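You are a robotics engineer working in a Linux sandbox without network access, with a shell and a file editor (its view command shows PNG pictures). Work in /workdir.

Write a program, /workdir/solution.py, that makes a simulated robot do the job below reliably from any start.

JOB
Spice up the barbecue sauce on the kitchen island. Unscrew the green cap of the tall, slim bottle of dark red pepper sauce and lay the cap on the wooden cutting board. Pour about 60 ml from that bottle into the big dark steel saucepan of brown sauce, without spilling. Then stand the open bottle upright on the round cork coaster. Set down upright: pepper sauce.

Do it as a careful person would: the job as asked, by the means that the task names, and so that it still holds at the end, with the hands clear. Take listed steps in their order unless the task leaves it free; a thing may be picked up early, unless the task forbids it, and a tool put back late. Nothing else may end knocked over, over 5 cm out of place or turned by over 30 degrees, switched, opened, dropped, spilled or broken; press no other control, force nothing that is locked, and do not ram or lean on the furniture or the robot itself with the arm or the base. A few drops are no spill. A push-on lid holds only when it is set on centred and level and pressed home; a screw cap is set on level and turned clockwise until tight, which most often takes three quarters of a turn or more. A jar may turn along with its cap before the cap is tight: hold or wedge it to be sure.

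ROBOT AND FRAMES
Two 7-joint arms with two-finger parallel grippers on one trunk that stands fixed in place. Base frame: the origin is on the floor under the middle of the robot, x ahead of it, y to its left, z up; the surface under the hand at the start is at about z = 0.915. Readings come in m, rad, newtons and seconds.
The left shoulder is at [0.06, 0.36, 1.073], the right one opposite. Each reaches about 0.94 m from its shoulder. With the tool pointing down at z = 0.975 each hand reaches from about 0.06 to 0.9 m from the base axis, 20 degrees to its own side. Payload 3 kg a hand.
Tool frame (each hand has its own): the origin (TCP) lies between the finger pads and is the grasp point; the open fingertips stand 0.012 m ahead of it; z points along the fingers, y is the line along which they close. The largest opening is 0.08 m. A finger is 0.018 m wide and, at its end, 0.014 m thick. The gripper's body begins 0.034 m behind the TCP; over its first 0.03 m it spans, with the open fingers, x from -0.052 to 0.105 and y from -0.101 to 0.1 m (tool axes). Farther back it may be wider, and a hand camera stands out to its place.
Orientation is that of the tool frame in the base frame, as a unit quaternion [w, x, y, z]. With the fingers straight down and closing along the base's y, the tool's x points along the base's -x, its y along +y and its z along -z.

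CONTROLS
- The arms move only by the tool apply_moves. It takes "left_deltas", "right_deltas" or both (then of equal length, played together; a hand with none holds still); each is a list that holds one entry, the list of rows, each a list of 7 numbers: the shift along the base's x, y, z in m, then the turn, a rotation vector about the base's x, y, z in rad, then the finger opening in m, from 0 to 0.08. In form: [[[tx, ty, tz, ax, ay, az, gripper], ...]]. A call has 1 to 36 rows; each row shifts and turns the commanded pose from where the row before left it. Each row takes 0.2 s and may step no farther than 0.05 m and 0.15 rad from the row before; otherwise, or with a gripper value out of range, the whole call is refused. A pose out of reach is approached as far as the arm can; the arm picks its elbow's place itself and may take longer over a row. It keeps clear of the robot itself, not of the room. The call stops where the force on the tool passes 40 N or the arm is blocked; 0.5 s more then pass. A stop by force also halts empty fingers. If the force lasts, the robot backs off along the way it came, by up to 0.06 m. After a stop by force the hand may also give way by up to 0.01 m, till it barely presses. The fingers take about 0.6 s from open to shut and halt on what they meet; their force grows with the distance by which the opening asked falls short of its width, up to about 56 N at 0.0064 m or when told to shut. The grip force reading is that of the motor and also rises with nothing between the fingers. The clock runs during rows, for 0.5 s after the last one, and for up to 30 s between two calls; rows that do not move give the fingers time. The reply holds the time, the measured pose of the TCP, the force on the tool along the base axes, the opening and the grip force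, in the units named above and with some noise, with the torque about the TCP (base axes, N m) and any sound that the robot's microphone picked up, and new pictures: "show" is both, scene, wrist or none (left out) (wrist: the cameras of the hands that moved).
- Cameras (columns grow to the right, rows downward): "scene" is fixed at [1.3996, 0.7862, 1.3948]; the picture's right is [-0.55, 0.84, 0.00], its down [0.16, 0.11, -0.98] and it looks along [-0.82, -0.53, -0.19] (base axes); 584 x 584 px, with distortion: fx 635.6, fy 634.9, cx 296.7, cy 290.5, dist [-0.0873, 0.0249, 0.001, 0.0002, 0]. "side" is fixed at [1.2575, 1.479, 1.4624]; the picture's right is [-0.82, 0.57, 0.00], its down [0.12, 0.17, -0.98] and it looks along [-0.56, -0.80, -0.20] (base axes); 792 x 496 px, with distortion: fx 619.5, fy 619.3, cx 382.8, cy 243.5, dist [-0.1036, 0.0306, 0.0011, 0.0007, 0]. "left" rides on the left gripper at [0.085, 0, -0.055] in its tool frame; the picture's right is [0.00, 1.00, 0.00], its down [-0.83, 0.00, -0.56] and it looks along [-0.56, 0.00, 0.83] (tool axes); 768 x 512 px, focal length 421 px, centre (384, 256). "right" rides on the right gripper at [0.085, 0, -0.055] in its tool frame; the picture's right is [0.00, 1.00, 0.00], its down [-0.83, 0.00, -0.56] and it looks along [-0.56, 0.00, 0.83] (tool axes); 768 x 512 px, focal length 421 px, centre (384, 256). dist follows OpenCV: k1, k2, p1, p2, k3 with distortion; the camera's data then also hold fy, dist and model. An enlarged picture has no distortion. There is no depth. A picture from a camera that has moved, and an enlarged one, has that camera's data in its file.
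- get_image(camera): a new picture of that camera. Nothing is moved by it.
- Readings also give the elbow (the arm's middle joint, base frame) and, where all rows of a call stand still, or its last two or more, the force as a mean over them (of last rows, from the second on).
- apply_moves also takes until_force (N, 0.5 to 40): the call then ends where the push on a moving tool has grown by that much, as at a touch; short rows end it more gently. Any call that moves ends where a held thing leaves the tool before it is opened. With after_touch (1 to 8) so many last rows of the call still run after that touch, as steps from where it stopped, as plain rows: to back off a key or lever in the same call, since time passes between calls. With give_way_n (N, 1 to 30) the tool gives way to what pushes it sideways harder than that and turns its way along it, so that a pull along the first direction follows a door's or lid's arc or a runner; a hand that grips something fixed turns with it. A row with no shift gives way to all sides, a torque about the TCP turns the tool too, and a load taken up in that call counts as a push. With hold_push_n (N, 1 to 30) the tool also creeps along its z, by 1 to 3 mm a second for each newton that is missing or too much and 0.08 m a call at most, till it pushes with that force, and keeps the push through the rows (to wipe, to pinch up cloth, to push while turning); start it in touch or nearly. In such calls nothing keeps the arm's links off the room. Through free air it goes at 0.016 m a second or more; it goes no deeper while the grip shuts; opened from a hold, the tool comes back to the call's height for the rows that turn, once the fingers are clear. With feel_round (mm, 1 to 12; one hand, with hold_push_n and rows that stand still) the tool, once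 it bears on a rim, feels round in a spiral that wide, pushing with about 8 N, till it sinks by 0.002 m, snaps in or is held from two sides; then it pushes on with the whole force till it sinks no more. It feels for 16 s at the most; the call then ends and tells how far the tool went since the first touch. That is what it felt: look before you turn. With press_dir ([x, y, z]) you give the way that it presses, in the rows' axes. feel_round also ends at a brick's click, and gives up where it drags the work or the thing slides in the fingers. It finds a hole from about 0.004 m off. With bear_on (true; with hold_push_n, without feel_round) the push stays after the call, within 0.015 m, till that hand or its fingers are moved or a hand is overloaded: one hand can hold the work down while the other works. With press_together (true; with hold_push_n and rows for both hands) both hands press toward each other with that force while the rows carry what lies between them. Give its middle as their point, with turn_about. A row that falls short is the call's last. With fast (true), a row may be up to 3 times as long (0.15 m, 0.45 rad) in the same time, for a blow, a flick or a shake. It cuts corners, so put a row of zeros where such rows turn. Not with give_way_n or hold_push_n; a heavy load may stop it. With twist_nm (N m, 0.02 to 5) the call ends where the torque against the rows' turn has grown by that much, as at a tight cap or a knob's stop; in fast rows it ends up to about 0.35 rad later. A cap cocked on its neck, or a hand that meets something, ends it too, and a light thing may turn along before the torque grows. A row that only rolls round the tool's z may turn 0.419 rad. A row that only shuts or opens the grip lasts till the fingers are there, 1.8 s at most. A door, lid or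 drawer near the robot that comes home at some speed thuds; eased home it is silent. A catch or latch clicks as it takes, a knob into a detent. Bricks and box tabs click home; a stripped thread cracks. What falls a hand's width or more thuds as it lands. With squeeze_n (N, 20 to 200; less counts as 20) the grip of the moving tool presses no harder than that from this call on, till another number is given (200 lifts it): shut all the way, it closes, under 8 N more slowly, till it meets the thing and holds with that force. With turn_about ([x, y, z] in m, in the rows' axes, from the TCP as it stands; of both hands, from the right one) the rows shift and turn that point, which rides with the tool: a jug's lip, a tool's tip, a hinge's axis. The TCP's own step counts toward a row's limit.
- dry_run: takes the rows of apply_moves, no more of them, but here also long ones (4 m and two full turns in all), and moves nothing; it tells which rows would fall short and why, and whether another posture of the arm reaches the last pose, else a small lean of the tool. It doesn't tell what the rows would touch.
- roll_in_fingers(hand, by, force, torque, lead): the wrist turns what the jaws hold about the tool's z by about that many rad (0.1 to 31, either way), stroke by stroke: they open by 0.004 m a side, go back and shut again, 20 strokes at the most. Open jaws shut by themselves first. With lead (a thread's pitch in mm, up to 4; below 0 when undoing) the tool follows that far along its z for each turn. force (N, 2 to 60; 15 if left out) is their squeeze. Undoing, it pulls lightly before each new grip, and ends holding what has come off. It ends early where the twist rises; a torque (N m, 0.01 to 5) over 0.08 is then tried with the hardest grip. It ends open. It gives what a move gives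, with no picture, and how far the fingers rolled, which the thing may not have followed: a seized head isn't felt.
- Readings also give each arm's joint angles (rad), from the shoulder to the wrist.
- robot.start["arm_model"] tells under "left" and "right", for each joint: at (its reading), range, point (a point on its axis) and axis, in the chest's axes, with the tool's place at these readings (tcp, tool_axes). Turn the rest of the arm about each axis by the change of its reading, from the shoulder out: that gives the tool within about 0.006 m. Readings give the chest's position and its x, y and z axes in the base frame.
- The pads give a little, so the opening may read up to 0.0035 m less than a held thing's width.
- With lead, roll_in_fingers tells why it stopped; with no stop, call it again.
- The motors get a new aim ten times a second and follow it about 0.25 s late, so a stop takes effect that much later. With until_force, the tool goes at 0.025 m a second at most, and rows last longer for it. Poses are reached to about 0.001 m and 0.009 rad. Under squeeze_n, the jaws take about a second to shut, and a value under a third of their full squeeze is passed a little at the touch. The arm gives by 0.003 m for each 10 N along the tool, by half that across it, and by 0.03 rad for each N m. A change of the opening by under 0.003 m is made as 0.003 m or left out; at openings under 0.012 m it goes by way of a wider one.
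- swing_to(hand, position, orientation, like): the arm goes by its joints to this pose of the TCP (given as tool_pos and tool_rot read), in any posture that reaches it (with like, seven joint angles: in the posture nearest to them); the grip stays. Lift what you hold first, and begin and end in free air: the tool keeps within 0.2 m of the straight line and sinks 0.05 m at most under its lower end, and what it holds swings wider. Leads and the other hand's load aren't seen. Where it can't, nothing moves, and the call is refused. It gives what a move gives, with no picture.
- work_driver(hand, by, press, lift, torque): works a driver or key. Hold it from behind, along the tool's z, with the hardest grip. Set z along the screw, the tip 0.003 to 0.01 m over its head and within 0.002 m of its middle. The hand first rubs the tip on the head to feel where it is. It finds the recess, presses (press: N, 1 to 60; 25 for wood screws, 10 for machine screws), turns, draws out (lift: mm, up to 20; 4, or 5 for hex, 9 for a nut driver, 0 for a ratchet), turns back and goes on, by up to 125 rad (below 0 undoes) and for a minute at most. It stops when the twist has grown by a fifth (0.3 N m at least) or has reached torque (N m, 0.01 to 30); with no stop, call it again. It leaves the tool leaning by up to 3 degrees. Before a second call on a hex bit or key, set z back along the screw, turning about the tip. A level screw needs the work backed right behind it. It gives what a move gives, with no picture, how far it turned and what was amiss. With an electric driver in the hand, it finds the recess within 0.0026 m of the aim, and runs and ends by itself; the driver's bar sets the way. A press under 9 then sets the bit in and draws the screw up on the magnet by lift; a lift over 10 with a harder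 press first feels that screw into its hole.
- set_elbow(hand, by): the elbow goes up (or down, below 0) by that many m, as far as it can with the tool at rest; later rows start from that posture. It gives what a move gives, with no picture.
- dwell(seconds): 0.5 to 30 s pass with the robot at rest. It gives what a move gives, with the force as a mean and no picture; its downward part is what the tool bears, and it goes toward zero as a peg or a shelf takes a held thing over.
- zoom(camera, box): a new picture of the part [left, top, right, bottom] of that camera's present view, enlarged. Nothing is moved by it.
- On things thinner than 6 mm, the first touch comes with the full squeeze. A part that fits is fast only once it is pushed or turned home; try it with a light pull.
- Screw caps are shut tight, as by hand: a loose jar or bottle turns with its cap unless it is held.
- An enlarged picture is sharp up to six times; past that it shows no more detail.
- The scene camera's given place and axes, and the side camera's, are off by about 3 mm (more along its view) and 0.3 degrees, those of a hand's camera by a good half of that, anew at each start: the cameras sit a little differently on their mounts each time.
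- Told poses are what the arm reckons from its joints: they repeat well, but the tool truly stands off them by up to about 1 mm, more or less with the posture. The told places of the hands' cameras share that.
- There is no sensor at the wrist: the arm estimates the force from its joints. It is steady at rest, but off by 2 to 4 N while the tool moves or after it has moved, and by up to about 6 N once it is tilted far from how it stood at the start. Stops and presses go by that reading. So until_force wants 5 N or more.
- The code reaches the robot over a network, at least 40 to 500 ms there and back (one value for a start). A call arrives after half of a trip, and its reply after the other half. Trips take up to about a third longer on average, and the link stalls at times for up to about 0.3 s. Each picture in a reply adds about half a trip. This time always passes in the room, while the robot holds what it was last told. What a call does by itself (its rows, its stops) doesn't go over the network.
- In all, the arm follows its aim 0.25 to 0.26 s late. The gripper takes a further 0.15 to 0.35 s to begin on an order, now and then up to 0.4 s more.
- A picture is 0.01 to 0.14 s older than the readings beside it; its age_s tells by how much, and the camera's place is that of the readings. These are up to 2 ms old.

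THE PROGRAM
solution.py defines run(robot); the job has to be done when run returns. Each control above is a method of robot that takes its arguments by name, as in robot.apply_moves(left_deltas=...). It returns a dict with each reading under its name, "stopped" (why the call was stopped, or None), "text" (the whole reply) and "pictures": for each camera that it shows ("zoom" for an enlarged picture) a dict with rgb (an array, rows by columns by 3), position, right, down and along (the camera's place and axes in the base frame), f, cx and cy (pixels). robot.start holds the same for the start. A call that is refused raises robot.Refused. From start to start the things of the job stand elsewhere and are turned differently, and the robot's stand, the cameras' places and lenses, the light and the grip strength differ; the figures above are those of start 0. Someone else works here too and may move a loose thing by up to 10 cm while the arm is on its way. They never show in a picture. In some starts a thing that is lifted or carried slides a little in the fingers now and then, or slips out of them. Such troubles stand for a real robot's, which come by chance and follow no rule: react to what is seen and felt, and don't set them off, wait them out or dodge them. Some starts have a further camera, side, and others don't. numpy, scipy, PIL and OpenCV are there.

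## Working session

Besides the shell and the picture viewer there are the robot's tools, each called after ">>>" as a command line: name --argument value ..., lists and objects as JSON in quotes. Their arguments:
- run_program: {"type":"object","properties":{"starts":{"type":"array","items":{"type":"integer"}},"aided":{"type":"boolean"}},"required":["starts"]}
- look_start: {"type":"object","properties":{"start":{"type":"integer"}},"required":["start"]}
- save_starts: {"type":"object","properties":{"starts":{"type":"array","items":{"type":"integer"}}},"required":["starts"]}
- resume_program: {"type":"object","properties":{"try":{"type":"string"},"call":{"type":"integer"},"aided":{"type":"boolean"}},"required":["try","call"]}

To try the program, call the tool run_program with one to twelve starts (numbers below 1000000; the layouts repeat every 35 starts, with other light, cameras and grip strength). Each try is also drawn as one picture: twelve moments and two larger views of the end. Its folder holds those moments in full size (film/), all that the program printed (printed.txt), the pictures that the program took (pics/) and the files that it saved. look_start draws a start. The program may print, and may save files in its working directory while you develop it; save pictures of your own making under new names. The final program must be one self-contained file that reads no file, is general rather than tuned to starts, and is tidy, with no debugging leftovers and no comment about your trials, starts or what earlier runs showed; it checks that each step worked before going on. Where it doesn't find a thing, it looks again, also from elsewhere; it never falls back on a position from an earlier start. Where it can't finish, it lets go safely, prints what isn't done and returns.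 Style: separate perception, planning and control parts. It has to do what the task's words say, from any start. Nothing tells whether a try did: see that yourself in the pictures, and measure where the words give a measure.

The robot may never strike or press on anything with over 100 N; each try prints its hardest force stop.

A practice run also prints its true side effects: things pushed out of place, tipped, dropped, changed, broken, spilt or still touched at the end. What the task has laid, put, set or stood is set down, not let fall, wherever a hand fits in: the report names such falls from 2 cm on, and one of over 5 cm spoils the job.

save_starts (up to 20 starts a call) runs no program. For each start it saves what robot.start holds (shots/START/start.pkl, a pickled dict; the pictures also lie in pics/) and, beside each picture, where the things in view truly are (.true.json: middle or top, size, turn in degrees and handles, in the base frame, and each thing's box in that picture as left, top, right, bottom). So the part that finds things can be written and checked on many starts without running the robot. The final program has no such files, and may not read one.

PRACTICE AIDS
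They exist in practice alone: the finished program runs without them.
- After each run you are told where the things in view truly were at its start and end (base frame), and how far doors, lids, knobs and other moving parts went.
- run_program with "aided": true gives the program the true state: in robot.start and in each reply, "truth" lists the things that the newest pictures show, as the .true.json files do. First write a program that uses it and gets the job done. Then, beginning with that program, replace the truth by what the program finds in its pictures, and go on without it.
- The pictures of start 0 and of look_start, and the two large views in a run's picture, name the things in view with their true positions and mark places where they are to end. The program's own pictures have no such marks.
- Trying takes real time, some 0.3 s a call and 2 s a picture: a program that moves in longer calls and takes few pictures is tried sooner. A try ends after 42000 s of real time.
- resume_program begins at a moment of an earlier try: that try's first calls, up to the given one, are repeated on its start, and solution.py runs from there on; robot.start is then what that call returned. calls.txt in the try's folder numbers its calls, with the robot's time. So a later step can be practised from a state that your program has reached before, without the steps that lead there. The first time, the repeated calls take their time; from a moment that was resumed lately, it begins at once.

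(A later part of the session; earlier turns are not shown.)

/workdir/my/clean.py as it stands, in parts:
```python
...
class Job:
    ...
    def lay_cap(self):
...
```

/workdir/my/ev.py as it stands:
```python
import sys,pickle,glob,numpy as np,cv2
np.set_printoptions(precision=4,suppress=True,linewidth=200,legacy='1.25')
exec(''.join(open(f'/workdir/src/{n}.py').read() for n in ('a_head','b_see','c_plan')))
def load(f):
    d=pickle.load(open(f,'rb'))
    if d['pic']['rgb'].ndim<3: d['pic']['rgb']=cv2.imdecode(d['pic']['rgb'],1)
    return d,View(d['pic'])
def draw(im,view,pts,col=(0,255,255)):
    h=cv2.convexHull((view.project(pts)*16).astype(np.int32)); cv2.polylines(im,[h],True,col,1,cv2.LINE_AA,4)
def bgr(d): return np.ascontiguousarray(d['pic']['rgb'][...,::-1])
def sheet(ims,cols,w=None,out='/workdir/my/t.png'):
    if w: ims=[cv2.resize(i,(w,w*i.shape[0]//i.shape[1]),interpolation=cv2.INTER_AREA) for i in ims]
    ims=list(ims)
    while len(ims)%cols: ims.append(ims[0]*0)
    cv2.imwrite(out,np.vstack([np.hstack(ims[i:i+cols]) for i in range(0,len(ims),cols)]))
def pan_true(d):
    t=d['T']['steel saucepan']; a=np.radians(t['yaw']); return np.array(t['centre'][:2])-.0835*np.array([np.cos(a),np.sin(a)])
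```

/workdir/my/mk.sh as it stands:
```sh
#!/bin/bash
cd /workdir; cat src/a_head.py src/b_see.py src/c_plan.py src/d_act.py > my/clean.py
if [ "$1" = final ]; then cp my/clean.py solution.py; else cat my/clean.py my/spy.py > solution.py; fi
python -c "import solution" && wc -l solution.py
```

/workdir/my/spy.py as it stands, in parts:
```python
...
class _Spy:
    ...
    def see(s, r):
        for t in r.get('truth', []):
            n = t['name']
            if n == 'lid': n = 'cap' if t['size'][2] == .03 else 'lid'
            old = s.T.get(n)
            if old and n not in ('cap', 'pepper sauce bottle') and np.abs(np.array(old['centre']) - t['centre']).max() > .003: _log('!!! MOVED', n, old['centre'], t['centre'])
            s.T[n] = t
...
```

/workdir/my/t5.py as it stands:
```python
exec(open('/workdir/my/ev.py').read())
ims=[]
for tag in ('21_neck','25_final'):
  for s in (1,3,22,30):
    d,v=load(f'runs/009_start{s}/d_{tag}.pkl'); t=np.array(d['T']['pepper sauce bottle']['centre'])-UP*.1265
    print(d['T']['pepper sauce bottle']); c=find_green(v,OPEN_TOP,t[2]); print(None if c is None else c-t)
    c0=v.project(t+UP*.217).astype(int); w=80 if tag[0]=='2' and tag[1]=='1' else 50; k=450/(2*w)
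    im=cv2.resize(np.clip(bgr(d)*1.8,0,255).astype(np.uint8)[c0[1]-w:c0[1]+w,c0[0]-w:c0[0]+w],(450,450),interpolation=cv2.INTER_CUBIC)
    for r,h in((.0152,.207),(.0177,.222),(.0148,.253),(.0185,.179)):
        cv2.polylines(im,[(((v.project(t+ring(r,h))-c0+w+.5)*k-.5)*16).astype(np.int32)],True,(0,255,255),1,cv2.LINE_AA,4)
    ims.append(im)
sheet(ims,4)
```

View /workdir/my/t.png

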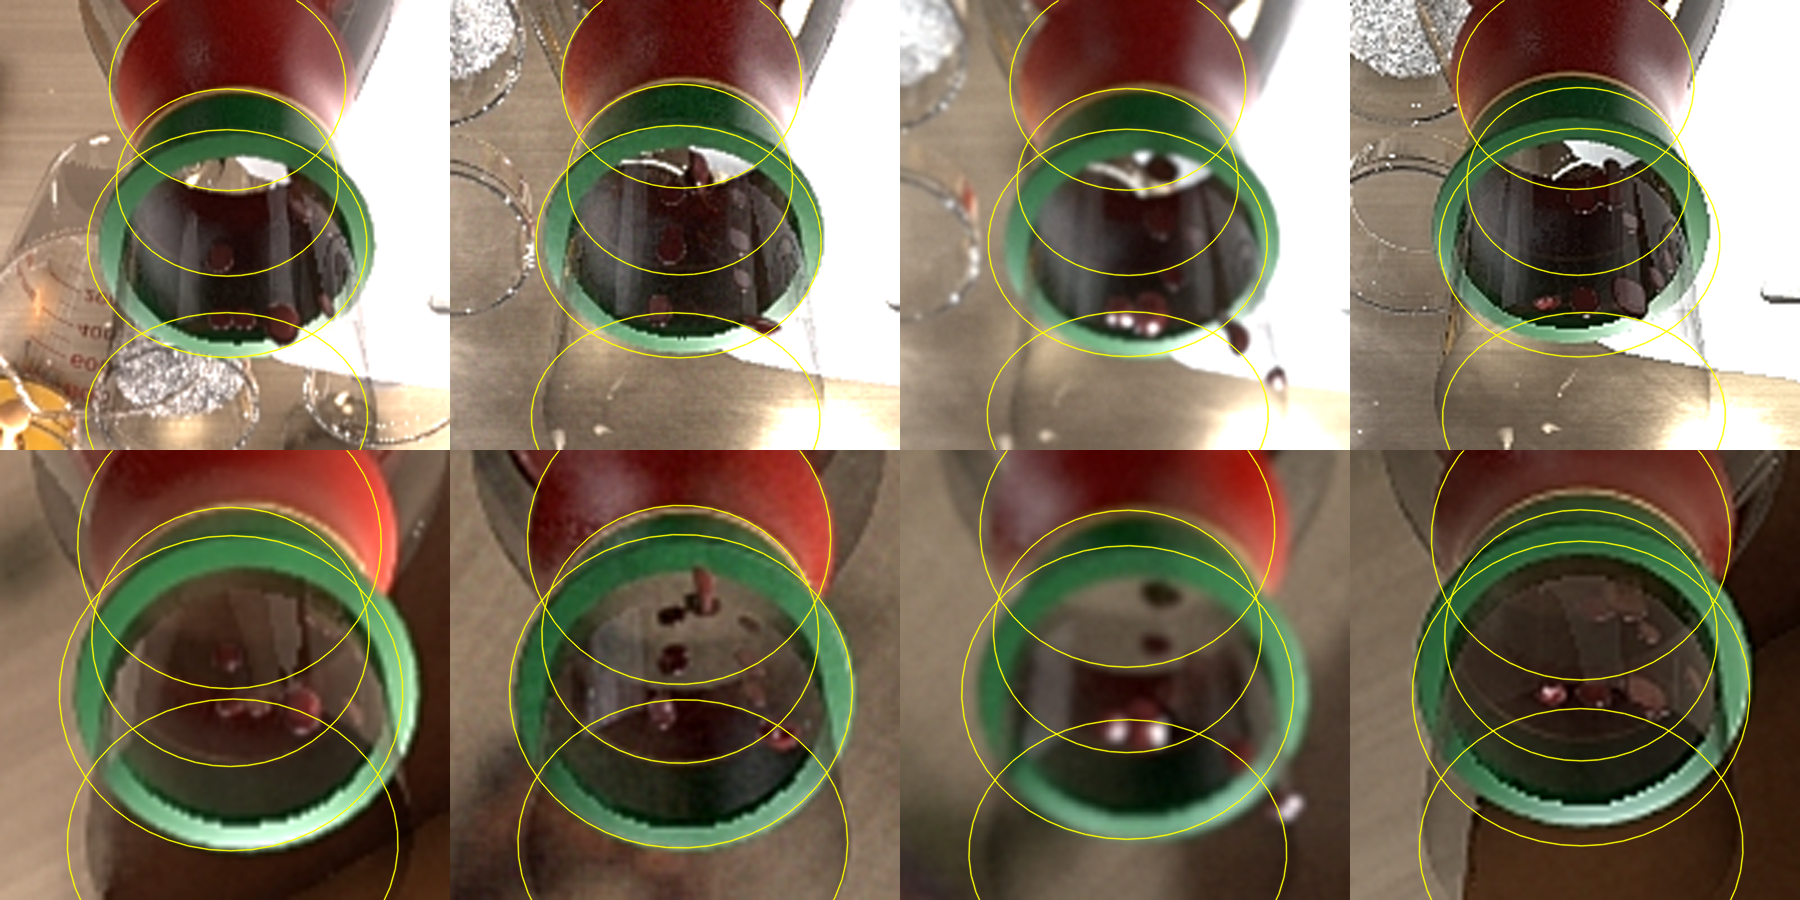

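```bash
cd /workdir && sed -i 's/^OPEN_TOP = .*/OPEN_TOP = solid((0.0152, 0.2075), (0.0173, 0.222), (0.0173, 0.223))/; s/^SLEEVE = .*/SLEEVE = solid((0.0180, SLEEVE_H), (0.0154, 0.207))/' src/b_see.py && python my/t5.py | grep -v name; my/mk.sh
```

```text
[ 0.0004  0.0013 -0.    ]
[-0.0004  0.0007 -0.0001]
[ 0.0002  0.0019 -0.    ]
[-0.0018 -0.0011 -0.0001]
[ 0.0008  0.0014 -0.    ]
[ 0.0005 -0.0001 -0.    ]
[ 0.0014  0.0008 -0.    ]
[-0.0021  0.0014 -0.    ]
858 solution.py
```

>>> run_program --starts '[0,1,2,4,5,6]' --aided true

```text
start 0: the program ran to its end; ended at 95 s after 47 calls; force stops 0; side effects: pepper sauce is still touched; picture: runs/010_start0/film.png
truly, at the start (base frame, m): pepper sauce bottle middle [0.255, -0.039, 1.041], turned 90.0 degrees; wooden cutting board middle [0.438, 0.299, 0.926], turned 90.0 degrees; steel saucepan middle [0.353, 0.333, 1.011], turned -169.0 degrees; cork coaster middle [0.375, -0.33, 0.919], turned 53.0 degrees; cookbook cover middle [0.501, -0.361, 1.047], turned to 0.0 degrees (shut 0.0, open 175.0); first chapters of the cookbook middle [0.496, -0.362, 1.046], turned to 0.0 degrees (shut 0.0, open 165.0); banded bunch of collard greens middle [0.413, -0.539, 1.115], turned 90.0 degrees; cookbook middle [0.488, -0.363, 1.052], turned 93.0 degrees; lid middle [0.363, -0.037, 1.127], turned 94.0 degrees; lid middle [0.255, -0.039, 1.156], turned 90.0 degrees; tomato middle [0.541, 0.121, 0.97]; honey dipper middle [0.578, -0.24, 0.962], turned 88.0 degrees; glass measuring jug middle [0.411, -0.16, 0.978], turned 95.0 degrees; wooden spoon middle [0.426, 0.143, 0.944], turned -157.0 degrees; pig-shaped vase middle [0.387, -0.56, 1.03], turned 128.0 degrees; honey ramekin middle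 [0.608, -0.245, 0.941], turned 90.0 degrees
truly, at the end (base frame, m): pepper sauce bottle middle [0.562, 0.448, 1.293], turned 125.0 degrees; wooden cutting board middle [0.438, 0.299, 0.926], turned 90.0 degrees; steel saucepan middle [0.353, 0.333, 1.011], turned -169.0 degrees; cork coaster middle [0.375, -0.33, 0.919], turned 53.0 degrees; lid middle [0.362, -0.042, 1.127], turned 95.0 degrees; red spatula middle [0.478, 0.49, 0.944], turned 180.0 degrees; teaspoon middle [0.641, 0.307, 0.955], turned -124.0 degrees; mustard ramekin middle [0.656, 0.327, 0.941], turned 90.0 degrees; whiskey bottle middle [0.362, -0.042, 1.025], turned 95.0 degrees; wooden spoon middle [0.426, 0.143, 0.944], turned -157.0 degrees; tomato middle [0.541, 0.121, 0.97]; lid middle [0.413, 0.009, 0.93], turned 36.0 degrees; paper towel roll middle [0.51, 0.606, 0.855], turned 90.0 degrees
truly, parts that move: cookbook cover turns from 0 (shut) to 175 (open) degrees: 0 at the start, 0 to 0 on the way, 0 at the end; first chapters of the cookbook turns from 0 (shut) to 165 (open) degrees: 0 at the start, 0 to 0 on the way, 0 at the end
Not finished: the cap wasn't seen on the board

start 1: the program ran to its end; ended at 199 s after 97 calls; force stops 0; side effects: none; picture: runs/010_start1/film.png
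truly, at the start (base frame, m): pepper sauce bottle middle [0.524, -0.158, 1.041], turned -19.0 degrees; wooden cutting board middle [0.688, 0.349, 0.926], turned 90.0 degrees; steel saucepan middle [0.603, 0.383, 1.011], turned -169.0 degrees; cork coaster middle [0.578, -0.271, 0.919], turned 162.0 degrees; lid middle [0.524, -0.158, 1.156], turned -19.0 degrees; banded bunch of collard greens middle [0.663, -0.489, 1.115], turned 90.0 degrees; lid middle [0.613, 0.013, 1.127], turned 94.0 degrees; cookbook middle [0.738, -0.313, 1.052], turned 93.0 degrees; first chapters of the cookbook middle [0.746, -0.311, 1.046], turned to 0.0 degrees (shut 0.0, open 165.0); cookbook cover middle [0.751, -0.31, 1.047], turned to 0.0 degrees (shut 0.0, open 175.0); pig-shaped vase middle [0.637, -0.51, 1.03], turned 128.0 degrees; glass measuring jug middle [0.661, -0.11, 0.978], turned 95.0 degrees; whiskey bottle middle [0.613, 0.013, 1.025], turned 94.0 degrees
truly, at the end (base frame, m): pepper sauce bottle middle [0.576, -0.27, 1.049], turned -50.0 degrees; wooden cutting board middle [0.688, 0.349, 0.926], turned 90.0 degrees; steel saucepan middle [0.603, 0.383, 1.011], turned -169.0 degrees; cork coaster middle [0.578, -0.271, 0.919], turned 162.0 degrees; lid middle [0.613, 0.013, 1.127], turned 94.0 degrees; banded bunch of collard greens middle [0.663, -0.489, 1.115], turned 90.0 degrees; cookbook middle [0.738, -0.313, 1.052], turned 93.0 degrees; first chapters of the cookbook middle [0.746, -0.311, 1.046], turned to 0.0 degrees (shut 0.0, open 165.0); cookbook cover middle [0.751, -0.31, 1.047], turned to 0.0 degrees (shut 0.0, open 175.0); whiskey bottle middle [0.613, 0.013, 1.025], turned 94.0 degrees; glass measuring jug middle [0.661, -0.11, 0.978],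 turned 95.0 degrees; lid middle [0.57, 0.209, 0.952], turned -144.0 degrees; pig-shaped vase middle [0.637, -0.51, 1.03], turned 128.0 degrees; wooden spoon middle [0.676, 0.193, 0.944], turned -157.0 degrees; spice tin lid middle [0.525, -0.5, 0.921], turned 90.0 degrees; honey dipper middle [0.828, -0.189, 0.962], turned 88.0 degrees
truly, parts that move: first chapters of the cookbook turns from 0 (shut) to 165 (open) degrees: 0 at the start, 0 to 0 on the way, 0 at the end; cookbook cover turns from 0 (shut) to 175 (open) degrees: 0 at the start, 0 to 0 on the way, 0 at the end
poured 44 ml
poured 54 ml
poured 59 ml

start 2: the program ran to its end; ended at 143 s after 68 calls; force stops 0; side effects: pepper sauce is still touched; picture: runs/010_start2/film.png
truly, at the start (base frame, m): pepper sauce bottle middle [0.245, -0.166, 1.041], turned -81.0 degrees; wooden cutting board middle [0.438, 0.299, 0.926], turned 90.0 degrees; steel saucepan middle [0.353, 0.333, 1.011], turned -169.0 degrees; cork coaster middle [0.33, -0.314, 0.919], turned 61.0 degrees; lid middle [0.363, -0.037, 1.127], turned 94.0 degrees; banded bunch of collard greens middle [0.413, -0.539, 1.115], turned 90.0 degrees; lid middle [0.245, -0.166, 1.156], turned -81.0 degrees; cookbook middle [0.488, -0.363, 1.052], turned 93.0 degrees; first chapters of the cookbook middle [0.496, -0.362, 1.046], turned to 0.0 degrees (shut 0.0, open 165.0); cookbook cover middle [0.501, -0.36, 1.047], turned to 0.0 degrees (shut 0.0, open 175.0); whiskey bottle middle [0.363, -0.037, 1.025], turned 94.0 degrees; pig-shaped vase middle [0.387, -0.56, 1.03], turned 128.0 degrees; glass measuring jug middle [0.411, -0.16, 0.978], turned 95.0 degrees
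truly, at the end (base frame, m): pepper sauce bottle middle [0.381, -0.052, 1.282], turned -74.0 degrees; wooden cutting board middle [0.438, 0.299, 0.926], turned 90.0 degrees; steel saucepan middle [0.353, 0.333, 1.011], turned -169.0 degrees; cork coaster middle [0.33, -0.314, 0.919], turned 61.0 degrees; lid middle [0.363, -0.037, 1.127], turned 94.0 degrees; whiskey bottle middle [0.363, -0.037, 1.025], turned 94.0 degrees; glass measuring jug middle [0.411, -0.16, 0.978], turned 95.0 degrees; empty ramekin middle [0.532, -0.004, 0.941], turned 90.0 degrees; wooden spoon middle [0.426, 0.143, 0.944], turned -157.0 degrees; tomato middle [0.541, 0.121, 0.97]; salt ramekin middle [0.552, -0.132, 0.941], turned 90.0 degrees; lid middle [0.322, 0.165, 0.952], turned 160.0 degrees; cookbook middle [0.488, -0.363, 1.052], turned 93.0 degrees; cookbook cover middle [0.501, -0.36, 1.047], turned to 0.0 degrees (shut 0.0, open 175.0); first chapters of the cookbook middle [0.496, -0.362, 1.046], turned to 0.0 degrees (shut 0.0, open 165.0); honey dipper middle [0.578, -0.239, 0.962], turned 88.0 degrees
truly, parts that move: first chapters of the cookbook turns from 0 (shut) to 165 (open) degrees: 0 at the start, 0 to 0 on the way, 0 at the end; cookbook cover turns from 0 (shut) to 175 (open) degrees: 0 at the start, 0 to 0 on the way, 0 at the end
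poured 26 ml
poured 69 ml
Not finished: the bottle's neck wasn't found

start 4: the program ran to its end; ended at 53 s after 48 calls; force stops 0; side effects: none; picture: runs/010_start4/film.png
truly, at the start (base frame, m): pepper sauce bottle middle [0.268, -0.158, 1.041], turned -171.0 degrees; wooden cutting board middle [0.438, 0.299, 0.926], turned 90.0 degrees; steel saucepan middle [0.353, 0.333, 1.011], turned -169.0 degrees; cork coaster middle [0.379, -0.338, 0.919], turned -76.0 degrees; banded bunch of collard greens middle [0.413, -0.539, 1.115], turned 90.0 degrees; lid middle [0.268, -0.158, 1.156], turned -171.0 degrees; cookbook middle [0.488, -0.363, 1.052], turned 93.0 degrees; lid middle [0.363, -0.037, 1.127], turned 94.0 degrees; first chapters of the cookbook middle [0.496, -0.362, 1.046], turned to 0.0 degrees (shut 0.0, open 165.0); cookbook cover middle [0.501, -0.36, 1.047], turned to 0.0 degrees (shut 0.0, open 175.0); pig-shaped vase middle [0.387, -0.56, 1.03], turned 128.0 degrees; glass measuring jug middle [0.411, -0.16, 0.978], turned 95.0 degrees; honey dipper middle [0.578, -0.239, 0.962], turned 88.0 degrees; whiskey bottle middle [0.363, -0.037, 1.025], turned 94.0 degrees; honey ramekin middle [0.609, -0.244, 0.941], turned 90.0 degrees; spice tin lid middle [0.275, -0.55, 0.921], turned 90.0 degrees
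truly, at the end (base frame, m): pepper sauce bottle middle [0.268, -0.158, 1.041], turned -171.0 degrees; wooden cutting board middle [0.438, 0.299, 0.926], turned 90.0 degrees; steel saucepan middle [0.353, 0.333, 1.011], turned -169.0 degrees; cork coaster middle [0.379, -0.338, 0.919], turned -76.0 degrees; lid middle [0.268, -0.158, 1.156], turned -171.0 degrees; lid middle [0.363, -0.037, 1.127], turned 94.0 degrees; whiskey bottle middle [0.363, -0.037, 1.025], turned 94.0 degrees; glass measuring jug middle [0.411, -0.16, 0.978], turned 95.0 degrees; tomato middle [0.541, 0.121, 0.97]; wooden spoon middle [0.426, 0.143, 0.944], turned -157.0 degrees; cookbook middle [0.488, -0.363, 1.052], turned 93.0 degrees; first chapters of the cookbook middle [0.496, -0.362, 1.046], turned to 0.0 degrees (shut 0.0, open 165.0); cookbook cover middle [0.501, -0.36, 1.047], turned to 0.0 degrees (shut 0.0, open 175.0); teaspoon middle [0.641, 0.307, 0.955], turned -124.0 degrees; empty ramekin middle [0.532, -0.004, 0.941], turned 90.0 degrees; mustard ramekin middle [0.655, 0.327, 0.941], turned 90.0 degrees
truly, parts that move: first chapters of the cookbook turns from 0 (shut) to 165 (open) degrees: 0 at the start, 0 to 0 on the way, 0 at the end; cookbook cover turns from 0 (shut) to 175 (open) degrees: 0 at the start, 0 to 0 on the way, 0 at the end
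Not finished: the bottle couldn't be picked up

start 5: the program ran to its end; ended at 191 s after 105 calls; force stops 0; side effects: none; picture: runs/010_start5/film.png
truly, at the start (base frame, m): pepper sauce bottle middle [0.256, 0.044, 1.041], turned 85.0 degrees; wooden cutting board middle [0.438, 0.349, 0.926], turned 90.0 degrees; steel saucepan middle [0.353, 0.383, 1.011], turned -169.0 degrees; cork coaster middle [0.363, -0.309, 0.919], turned -161.0 degrees; lid middle [0.363, 0.013, 1.127], turned 94.0 degrees; lid middle [0.256, 0.044, 1.156], turned 85.0 degrees; cookbook cover middle [0.501, -0.311, 1.047], turned to 0.0 degrees (shut 0.0, open 175.0); first chapters of the cookbook middle [0.496, -0.312, 1.046], turned to 0.0 degrees (shut 0.0, open 165.0); cookbook middle [0.488, -0.313, 1.052], turned 93.0 degrees; glass measuring jug middle [0.411, -0.11, 0.978], turned 95.0 degrees; whiskey bottle middle [0.363, 0.013, 1.025], turned 94.0 degrees; salt ramekin middle [0.552, -0.083, 0.941], turned 90.0 degrees; honey dipper middle [0.578, -0.19, 0.962], turned 88.0 degrees; banded bunch of collard greens middle [0.413, -0.489, 1.115], turned 90.0 degrees; empty ramekin middle [0.532, 0.046, 0.941], turned 90.0 degrees; honey ramekin middle [0.608, -0.195, 0.941], turned 90.0 degrees
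truly, at the end (base frame, m): pepper sauce bottle middle [0.364, -0.307, 1.049], turned 54.0 degrees; wooden cutting board middle [0.438, 0.349, 0.926], turned 90.0 degrees; steel saucepan middle [0.353, 0.383, 1.011], turned -169.0 degrees; cork coaster middle [0.363, -0.309, 0.919], turned -161.0 degrees; lid middle [0.363, 0.009, 1.127], turned 94.0 degrees; banded bunch of collard greens middle [0.413, -0.489, 1.115], turned 90.0 degrees; cookbook middle [0.488, -0.313, 1.052], turned 93.0 degrees; first chapters of the cookbook middle [0.496, -0.312, 1.046], turned to 0.0 degrees (shut 0.0, open 165.0); cookbook cover middle [0.501, -0.311, 1.047], turned to 0.0 degrees (shut 0.0, open 175.0); whiskey bottle middle [0.363, 0.009, 1.025], turned 94.0 degrees; lid middle [0.399, 0.157, 0.957], turned -19.0 degrees; tomato middle [0.541, 0.171, 0.97]; pig-shaped vase middle [0.387, -0.51, 1.03], turned 128.0 degrees; wooden spoon middle [0.426, 0.193, 0.944], turned -157.0 degrees; empty ramekin middle [0.532, 0.046, 0.941], turned 90.0 degrees; glass measuring jug middle [0.411, -0.11, 0.978], turned 95.0 degrees
truly, parts that move: cookbook cover turns from 0 (shut) to 175 (open) degrees: 0 at the start, 0 to 0 on the way, 0 at the end; first chapters of the cookbook turns from 0 (shut) to 165 (open) degrees: 0 at the start, 0 to 0 on the way, 0 at the end
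poured 24 ml
poured 66 ml

start 6: the program ran to its end; ended at 100 s after 47 calls; force stops 0; side effects: pepper sauce is still touched; picture: runs/010_start6/film.png
truly, at the start (base frame, m): pepper sauce bottle middle [0.275, -0.149, 1.041], turned 56.0 degrees; wooden cutting board middle [0.438, 0.349, 0.926], turned 90.0 degrees; steel saucepan middle [0.353, 0.383, 1.011], turned -169.0 degrees; cork coaster middle [0.347, -0.282, 0.919], turned -111.0 degrees; banded bunch of collard greens middle [0.413, -0.489, 1.115], turned 90.0 degrees; lid middle [0.363, 0.013, 1.127], turned 94.0 degrees; lid middle [0.275, -0.149, 1.156], turned 56.0 degrees; cookbook middle [0.488, -0.313, 1.052], turned 93.0 degrees; cookbook cover middle [0.501, -0.311, 1.047], turned to 0.0 degrees (shut 0.0, open 175.0); first chapters of the cookbook middle [0.496, -0.312, 1.046], turned to 0.0 degrees (shut 0.0, open 165.0); pig-shaped vase middle [0.387, -0.51, 1.03], turned 128.0 degrees; glass measuring jug middle [0.411, -0.11, 0.978], turned 95.0 degrees; whiskey bottle middle [0.363, 0.013, 1.025], turned 94.0 degrees; honey dipper middle [0.578, -0.19, 0.962], turned 88.0 degrees
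truly, at the end (base frame, m): pepper sauce bottle middle [0.562, 0.448, 1.284], turned 90.0 degrees; wooden cutting board middle [0.438, 0.349, 0.926], turned 90.0 degrees; steel saucepan middle [0.353, 0.383, 1.011], turned -169.0 degrees; cork coaster middle [0.347, -0.282, 0.919], turned -111.0 degrees; lid middle [0.363, 0.013, 1.127], turned 94.0 degrees; teaspoon middle [0.641, 0.357, 0.955], turned -124.0 degrees; red spatula middle [0.478, 0.54, 0.944], turned 180.0 degrees; mustard ramekin middle [0.656, 0.377, 0.941], turned 90.0 degrees; whiskey bottle middle [0.363, 0.013, 1.025], turned 94.0 degrees; wooden spoon middle [0.426, 0.193, 0.944], turned -157.0 degrees; tomato middle [0.541, 0.171, 0.97]; lid middle [0.434, 0.064, 0.93], turned 128.0 degrees; glass measuring jug middle [0.411, -0.11, 0.978], turned 95.0 degrees
truly, parts that move: cookbook cover turns from 0 (shut) to 175 (open) degrees: 0 at the start, 0 to 0 on the way, 0 at the end; first chapters of the cookbook turns from 0 (shut) to 165 (open) degrees: 0 at the start, 0 to 0 on the way, 0 at the end
Not finished: the cap wasn't seen on the board
```

```bash
cd /workdir && cut -c1-230 runs/010_start6/log.txt; echo; grep -v '^#' runs/010_start4/log.txt | head -40 | cut -c1-200
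```

```text
#1    2.9 survey apply l p[0.3999, 0.2802, 1.4004] q[0.31, -0.22, -0.11, 1.39, 0.07, 2.31, 0.26] F[0.8, -1.6, -1.2] w0.0799 g0.0 
   #2 pic1 left survey bottle [0.275, -0.149, 1.041] tilt 0 inhand [  -4. -428.  382.] cap [  35. -428.  274.] t0
       find_board -> Board(middle=array([0.434, 0.352, 0.937]), yaw=0, support=0.48249364889601865)
#3    6.2 survey apply l p[0.4342, 0.3516, 1.4009] q[0.25, -0.1, -0.21, 1.26, -0.0, 2.36, 0.05] F[-0.4, -0.7, -1.3] w0.0799 g0.0 
   #4 pic2 left survey bottle [0.275, -0.149, 1.041] tilt 0 inhand [  17. -500.  394.] cap [  59. -500.  287.] t0
       find_board -> Board(middle=array([0.437, 0.352, 0.937]), yaw=0, support=0.5721141178906233)
   #5 pic3 left survey bottle [0.275, -0.149, 1.041] tilt 0 inhand [  17. -500.  394.] cap [  59. -500.  287.] t0
       find_pan -> [0.437 0.4   1.057]
#6   11.4 survey apply r p[0.3297, -0.1208, 1.3995] q[0.17, -0.26, 0.32, 1.43, 0.3, 2.25, 0.61] F[2.2, -4.0, 1.4] w0.0799 g0.0 
   #7 pic4 right survey bottle [0.275, -0.149, 1.041] tilt 0 inhand [-70. -28. 356.] cap [-31. -28. 248.] t0
       find_coaster -> [ 0.3438 -0.2814  0.923 ]
!!! MOVED empty ramekin [0.532, 0.046, 0.941] [0.676, 0.115, 0.941]
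#8   17.4 survey apply l p[0.4714, 0.1997, 1.3008] q[0.18, -0.2, -0.3, 2.13, 1.34, 1.98, 1.16] F[-5.5, -3.8, -1.0] w0.0799 g0.2 
!!! MOVED empty ramekin [0.676, 0.115, 0.941] [0.532, 0.046, 0.941]
!!! MOVED empty ramekin [0.532, 0.046, 0.941] [0.676, 0.115, 0.941]
#9   18.3 lift_bottle apply r p[0.3296, -0.1206, 1.3995] q[0.17, -0.26, 0.32, 1.43, 0.3, 2.25, 0.61] F[0.2, -2.5, 0.7] w0.0799 g0.0 
!!! MOVED empty ramekin [0.676, 0.115, 0.941] [0.532, 0.046, 0.941]
!!! MOVED empty ramekin [0.532, 0.046, 0.941] [0.676, 0.115, 0.941]
   #10 pic5 right lift_bottle bottle [0.275, -0.149, 1.041] tilt 0 inhand [-70. -29. 356.] cap [-31. -29. 248.] t0
       find_green -> [ 0.2738 -0.1482  0.915 ]
!!! MOVED empty ramekin [0.676, 0.115, 0.941] [0.532, 0.046, 0.941]
#11   20.6 lift_bottle apply r p[0.2744, -0.1485, 1.2506] q[0.22, -0.86, 0.33, 2.3, 0.25, 1.67, 0.46] F[1.4, -1.3, -0.2] w0.0799 g0.0 
   #12 pic6 right lift_bottle bottle [0.275, -0.149, 1.041] tilt 0 inhand [ -1.  -1. 210.] cap [-1. -1. 95.] t0
       find_green -> [ 0.275  -0.1475  0.9149]
#13   22.0 lift_bottle apply r p[0.275, -0.1478, 1.196] q[0.23, -0.89, 0.36, 2.45, 0.28, 1.55, 0.46] F[0.4, -2.8, 0.1] w0.0799 g0.1 
   #14 pic7 right lift_bottle bottle [0.275, -0.149, 1.041] tilt 0 inhand [ -1.  -2. 155.] cap [-0. -1. 40.] t0
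       find_green -> [ 0.2749 -0.1476  0.9149]
#15   24.7 lift_bottle apply r p[0.274, -0.1482, 1.1546] q[0.25, -0.92, 0.38, 2.57, 0.3, 1.46, 0.45] F[1.8, -2.0, -0.5] w0.0799 g0.1 
   #16 pic8 right lift_bottle bottle [0.275, -0.149, 1.041] tilt 0 inhand [ -1.  -1. 114.] cap [-1. -1. -1.] t0
#17   26.8 lift_bottle apply r p[0.2741, -0.1483, 1.1545] q[0.25, -0.92, 0.38, 2.57, 0.3, 1.46, 0.45] F[1.4, -2.3, 0.0] w0.0342 g49.9 
   #18 pic9 right lift_bottle bottle [0.275, -0.148, 1.042] tilt 0 inhand [ -1.  -0. 112.] cap [-1.  0. -3.] t0
#19   28.8 lift_bottle apply r p[0.2752, -0.1481, 1.1749] q[0.24, -0.9, 0.37, 2.51, 0.29, 1.5, 0.46] F[1.8, -5.1, -6.3] w0.0342 g50.2 
   #20 pic10 right lift_bottle bottle [0.275, -0.148, 1.062] tilt 0 inhand [ -0.  -0. 113.] cap [-1.  0. -2.] t0
!!! MOVED empty ramekin [0.532, 0.046, 0.941] [0.676, 0.115, 0.941]
#21   31.1 lift_bottle apply r p[0.2748, -0.1483, 1.2799] q[0.22, -0.82, 0.32, 2.2, 0.24, 1.74, 0.48] F[0.9, -4.5, -5.0] w0.0342 g49.5 
!!! MOVED empty ramekin [0.676, 0.115, 0.941] [0.532, 0.046, 0.941]
!!! MOVED empty ramekin [0.532, 0.046, 0.941] [0.676, 0.115, 0.941]
   #22 pic11 right lift_bottle bottle [0.275, -0.149, 1.167] tilt 0 inhand [ -1.  -1. 113.] cap [-0. -1. -2.] t0
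!!! MOVED empty ramekin [0.676, 0.115, 0.941] [0.532, 0.046, 0.941]
!!! MOVED empty ramekin [0.532, 0.046, 0.941] [0.676, 0.115, 0.941]
#23   34.9 pass_to_left apply r p[0.3801, -0.0505, 1.4002] q[0.16, -0.21, 0.49, 1.4, 0.11, 1.92, 0.68] F[0.2, -5.0, -4.5] w0.0342 g50.1 
!!! MOVED empty ramekin [0.676, 0.115, 0.941] [0.532, 0.046, 0.941]
!!! MOVED empty ramekin [0.532, 0.046, 0.941] [0.676, 0.115, 0.941]
   #24 pic12 right pass_to_left bottle [0.38, -0.05, 1.287] tilt 1 inhand [ -0.   0. 113.] cap [-1. -0. -2.] t1
!!! MOVED empty ramekin [0.676, 0.115, 0.941] [0.532, 0.046, 0.941]
#25   37.4 pass_to_left apply l p[0.4021, 0.0056, 1.2845] q[0.41, -0.33, -0.03, 2.31, 1.57, 1.53, 1.16] F[-4.4, -2.3, -0.9] w0.0799 g0.1 
   #26 pic13 left pass_to_left bottle [0.38, -0.051, 1.287] tilt 0 inhand [ 2.  1. 61.] cap [117.   1.  60.] t0
       find_sleeve -> Fit(values=array([ 0.3773, -0.0565,  1.3399]), support=0.6451612903225806)
       find_sauce_surface -> Fit(values=array([ 0.3832, -0.0402,  1.3196]), support=0.5111111111111111)
#27   38.7 pass_to_left apply l p[0.3988, -0.0034, 1.2664] q[0.42, -0.31, -0.02, 2.33, 1.59, 1.52, 1.12] F[-4.7, -3.5, -0.8] w0.0799 g0.1 
#28   41.4 pass_to_left apply l p[0.3825, -0.0491, 1.2657] q[0.47, -0.29, 0.05, 2.32, 1.66, 1.42, 1.11] F[-4.3, -2.7, 0.4] w0.0799 g0.0 
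#29   43.2 pass_to_left apply l p[0.382, -0.0489, 1.2656] q[0.47, -0.29, 0.05, 2.32, 1.66, 1.42, 1.11] F[-6.3, -2.1, -0.5] w0.056 g50.1 
   #30 pic14 left pass_to_left.gauge bottle [0.381, -0.051, 1.287] tilt 0 inhand [21.  0.  2.] cap [136.   1.   2.] t0
       find_sleeve -> Fit(values=array([ 0.3802, -0.0495,  1.3424]), support=0.5714285714285714)
       find_sauce_surface -> Fit(values=array([ 0.3815, -0.0466,  1.3163]), support=0.5555555555555556)
       gauge -> 349.55890876833575
#31   67.3 unscrew_cap roll_ r p[0.3804, -0.0515, 1.4089] q[0.55, -0.17, 0.18, 1.36, 0.03, 1.94, -3.28] F[2.2, -2.9, -0.3] w0.0338 g39.6 it has come off its thread and is still held fingers rolled: -7.156 strokes: 3
#32   68.8 unscrew_cap apply r p[0.3803, -0.0516, 1.4098] q[0.55, -0.17, 0.18, 1.36, 0.03, 1.95, -3.28] F[2.9, -3.0, -0.2] w0.0338 g49.6 
#33   70.8 unscrew_cap apply r p[0.3799, -0.0515, 1.4442] q[0.56, -0.08, 0.2, 1.14, 0.01, 2.07, -3.27] F[0.4, -2.7, 0.3] w0.0338 g50.1 
   #34 pic15 right unscrew_cap bottle [0.381, -0.051, 1.287] tilt 0 inhand [  1.  -0. 157.] cap [ 0. -0. -1.] t0
#35   77.3 unscrew_cap apply l p[0.5611, 0.4506, 1.2705] q[-0.03, -0.03, -0.6, 2.02, 1.4, 1.89, 1.12] F[-3.0, -7.0, -8.6] w0.0558 g49.6 
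   #36 pic16 left unscrew_cap bottle [0.562, 0.448, 1.284] tilt 0 inhand [13. -0.  3.] cap [177. 303. 438.] t0
#37   85.1 unscrew_cap apply r p[0.3795, -0.0495, 1.4] q[0.25, -0.2, 0.42, 1.4, 0.09, 1.92, 0.69] F[1.8, -3.5, 1.2] w0.0338 g49.9 
#38   87.8 lay_cap apply r p[0.3121, 0.1177, 1.3302] q[0.47, -0.18, 0.54, 1.63, 0.11, 1.45, -0.07] F[2.5, -2.8, 0.8] w0.0338 g49.9 
   #39 pic17 right lay_cap bottle [0.562, 0.448, 1.284] tilt 0 inhand [-390.  -67.  132.] cap [ 0. -0. -1.] t12
       find_board -> None
       find_pan -> [0.434 0.397 1.057]
       choose_cap_spot -> [0.395 0.169 0.937]
!!! MOVED empty ramekin [0.532, 0.046, 0.941] [0.676, 0.115, 0.941]
#40   90.8 lay_cap apply r p[0.394, 0.1697, 1.1074] q[0.51, 0.25, 0.55, 1.69, -0.14, 1.24, -0.3] F[0.8, -2.1, 0.8] w0.0338 g49.8 
!!! MOVED empty ramekin [0.676, 0.115, 0.941] [0.532, 0.046, 0.941]
!!! MOVED empty ramekin [0.532, 0.046, 0.941] [0.676, 0.115, 0.941]
   #41 pic18 right lay_cap bottle [0.562, 0.448, 1.284] tilt 0 inhand [-303. -119. -176.] cap [ 1. -1.  0.] t1
!!! MOVED empty ramekin [0.676, 0.115, 0.941] [0.532, 0.046, 0.941]
!!! MOVED empty ramekin [0.532, 0.046, 0.941] [0.676, 0.115, 0.941]
#42   92.9 lay_cap apply r p[0.3941, 0.1699, 0.9769] q[0.53, 0.37, 0.52, 1.87, -0.22, 0.95, -0.25] F[1.5, -4.1, 0.6] w0.0338 g49.4 
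!!! MOVED empty ramekin [0.676, 0.115, 0.941] [0.532, 0.046, 0.941]
!!! MOVED empty ramekin [0.532, 0.046, 0.941] [0.676, 0.115, 0.941]
#43   94.5 lay_cap apply r p[0.394, 0.1695, 0.9646] q[0.54, 0.39, 0.51, 1.88, -0.23, 0.92, -0.24] F[1.1, -2.2, 0.5] w0.0338 g49.7 stopped in row 2 (right hand): the force on the tool changed by as much as was asked; the commanded 
!!! MOVED empty ramekin [0.676, 0.115, 0.941] [0.532, 0.046, 0.941]
!!! MOVED empty ramekin [0.532, 0.046, 0.941] [0.676, 0.115, 0.941]
#44   95.8 lay_cap apply r p[0.3941, 0.1696, 0.9645] q[0.54, 0.39, 0.51, 1.88, -0.23, 0.92, -0.24] F[1.2, -2.3, 0.2] w0.0549 g0.1 
!!! MOVED empty ramekin [0.676, 0.115, 0.941] [0.532, 0.046, 0.941]
!!! MOVED empty ramekin [0.532, 0.046, 0.941] [0.676, 0.115, 0.941]
#45   97.5 lay_cap apply r p[0.3944, 0.1694, 1.1072] q[0.51, 0.25, 0.55, 1.7, -0.13, 1.24, -0.31] F[0.3, -3.1, 0.2] w0.0549 g0.1 
!!! MOVED empty ramekin [0.676, 0.115, 0.941] [0.532, 0.046, 0.941]
!!! MOVED empty ramekin [0.532, 0.046, 0.941] [0.676, 0.115, 0.941]
   #46 pic19 right lay_cap bottle [0.562, 0.448, 1.284] tilt 0 inhand [-304. -117. -176.] cap [ 98. -57. 177.] t180
       find_green -> None
#47  100.3 lay_cap apply r p[0.3134, 0.1171, 1.3307] q[0.48, -0.17, 0.53, 1.62, 0.1, 1.46, -0.08] F[1.1, -1.9, 2.2] w0.0799 g0.1 

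   #2 pic1 left survey bottle [0.268, -0.158, 1.041] tilt 0 inhand [  -0. -437.  383.] cap [  39. -438.  275.] t0
       find_board -> Board(middle=array([0.434, 0.301, 0.937]), yaw=0, support=0.5088584221434747)
   #4 pic2 left survey bottle [0.268, -0.158, 1.041] tilt 0 inhand [  18. -460.  394.] cap [  61. -461.  288.] t0
       find_board -> Board(middle=array([0.434, 0.301, 0.937]), yaw=0, support=0.567994450353644)
   #5 pic3 left survey bottle [0.268, -0.158, 1.041] tilt 0 inhand [  18. -460.  394.] cap [  61. -461.  288.] t0
       find_pan -> [0.434 0.349 1.057]
   #7 pic4 right survey bottle [0.268, -0.158, 1.041] tilt 0 inhand [-64. -37. 360.] cap [-25. -37. 252.] t0
       find_coaster -> [ 0.3784 -0.3396  0.923 ]
!!! MOVED empty ramekin [0.532, -0.004, 0.941] [0.676, 0.065, 0.941]
!!! MOVED empty ramekin [0.676, 0.065, 0.941] [0.532, -0.004, 0.941]
!!! MOVED empty ramekin [0.532, -0.004, 0.941] [0.676, 0.065, 0.941]
!!! MOVED empty ramekin [0.676, 0.065, 0.941] [0.532, -0.004, 0.941]
!!! MOVED empty ramekin [0.532, -0.004, 0.941] [0.676, 0.065, 0.941]
   #10 pic5 right lift_bottle bottle [0.268, -0.158, 1.041] tilt 0 inhand [-64. -37. 360.] cap [-25. -37. 251.] t0
       find_green -> [ 0.2674 -0.1602  0.915 ]
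!!! MOVED empty ramekin [0.676, 0.065, 0.941] [0.532, -0.004, 0.941]
   #12 pic6 right lift_bottle bottle [0.268, -0.158, 1.041] tilt 0 inhand [ -1.   3. 210.] cap [-1.  3. 95.] t0
       find_green -> [ 0.2685 -0.1601  0.9149]
   #14 pic7 right lift_bottle bottle [0.268, -0.158, 1.041] tilt 0 inhand [ -1.   3. 156.] cap [-1.  3. 41.] t0
       find_green -> None
!!! MOVED empty ramekin [0.532, -0.004, 0.941] [0.676, 0.065, 0.941]
!!! MOVED empty ramekin [0.676, 0.065, 0.941] [0.532, -0.004, 0.941]
!!! MOVED empty ramekin [0.532, -0.004, 0.941] [0.676, 0.065, 0.941]
   #18 pic8 right lift_bottle bottle [0.268, -0.158, 1.041] tilt 0 inhand [-65. -36. 359.] cap [-26. -36. 251.] t0
       find_green -> [ 0.267  -0.1593  0.915 ]
!!! MOVED empty ramekin [0.676, 0.065, 0.941] [0.532, -0.004, 0.941]
   #20 pic9 right lift_bottle bottle [0.268, -0.158, 1.041] tilt 0 inhand [ -2.   3. 211.] cap [-1.  3. 96.] t0
       find_green -> [ 0.2683 -0.1601  0.9149]
   #22 pic10 right lift_bottle bottle [0.268, -0.158, 1.041] tilt 0 inhand [ -1.   3. 156.] cap [-0.  3. 41.] t0
       find_green -> None
!!! MOVED empty ramekin [0.532, -0.004, 0.941] [0.676, 0.065, 0.941]
!!! MOVED empty ramekin [0.676, 0.065, 0.941] [0.532, -0.004, 0.941]
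!!! MOVED empty ramekin [0.532, -0.004, 0.941] [0.676, 0.065, 0.941]
   #26 pic11 right lift_bottle bottle [0.268, -0.158, 1.041] tilt 0 inhand [-64. -35. 360.] cap [-25. -35. 251.] t0
       find_green -> [ 0.2673 -0.1599  0.915 ]
!!! MOVED empty ramekin [0.676, 0.065, 0.941] [0.532, -0.004, 0.941]
   #28 pic12 right lift_bottle bottle [0.268, -0.158, 1.041] tilt 0 inhand [ -1.   3. 211.] cap [-1.  3. 96.] t0
       find_green -> [ 0.268  -0.1607  0.915 ]
   #30 pic13 right lift_bottle bottle [0.268, -0.158, 1.041] tilt 0 inhand [ -1.   4. 156.] cap [-1.  3. 41.] t0
       find_green -> None
```

```bash
cd /workdir && sed -i "s/n not in ('cap', 'pepper sauce bottle') and/n in ('cork coaster', 'steel saucepan', 'wooden cutting board', 'tomato', 'wooden spoon', 'whiskey bottle', 'glass measuring jug') and/" my/spy.py; ls runs/010_start0/d_*; cat > my/t6.py <<'E'
exec(open('/workdir/my/ev.py').read())
ims=[]
def show(m,lo,hi): return cv2.applyColorMap(np.clip(np.nan_to_num((m-lo)/(hi-lo))*255,0,255).astype(np.uint8),cv2.COLORMAP_TURBO)
for s in (0,5,6,1):
    f=sorted(glob.glob(f'runs/010_start{s}/d_*lay_cap.pkl'))[0]; d,v=load(f)
    ims+=[bgr(d),show(v.pink,0,.5),show(v.yellow,0,.6)]
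d,v=load('runs/010_start4/d_07_lift_bottle.pkl'); ims+=[bgr(d),show(v.green,0,1)]
d,v=load(sorted(glob.glob('runs/010_start2/d_*pass_to_right*.pkl'))[0]); ims+=[bgr(d)]
sheet(ims,3,600)
E
python my/t6.py
```

```text
runs/010_start0/d_01_survey.pkl
runs/010_start0/d_02_survey.pkl
runs/010_start0/d_03_survey.pkl
runs/010_start0/d_04_survey.pkl
runs/010_start0/d_05_lift_bottle.pkl
runs/010_start0/d_06_lift_bottle.pkl
runs/010_start0/d_07_lift_bottle.pkl
runs/010_start0/d_08_lift_bottle.pkl
runs/010_start0/d_09_lift_bottle.pkl
runs/010_start0/d_10_lift_bottle.pkl
runs/010_start0/d_11_lift_bottle.pkl
runs/010_start0/d_12_pass_to_left.pkl
runs/010_start0/d_13_pass_to_left.pkl
runs/010_start0/d_14_pass_to_left.gauge.pkl
runs/010_start0/d_15_unscrew_cap.pkl
runs/010_start0/d_16_unscrew_cap.pkl
runs/010_start0/d_17_lay_cap.pkl
runs/010_start0/d_18_lay_cap.pkl
runs/010_start0/d_19_lay_cap.pkl
```

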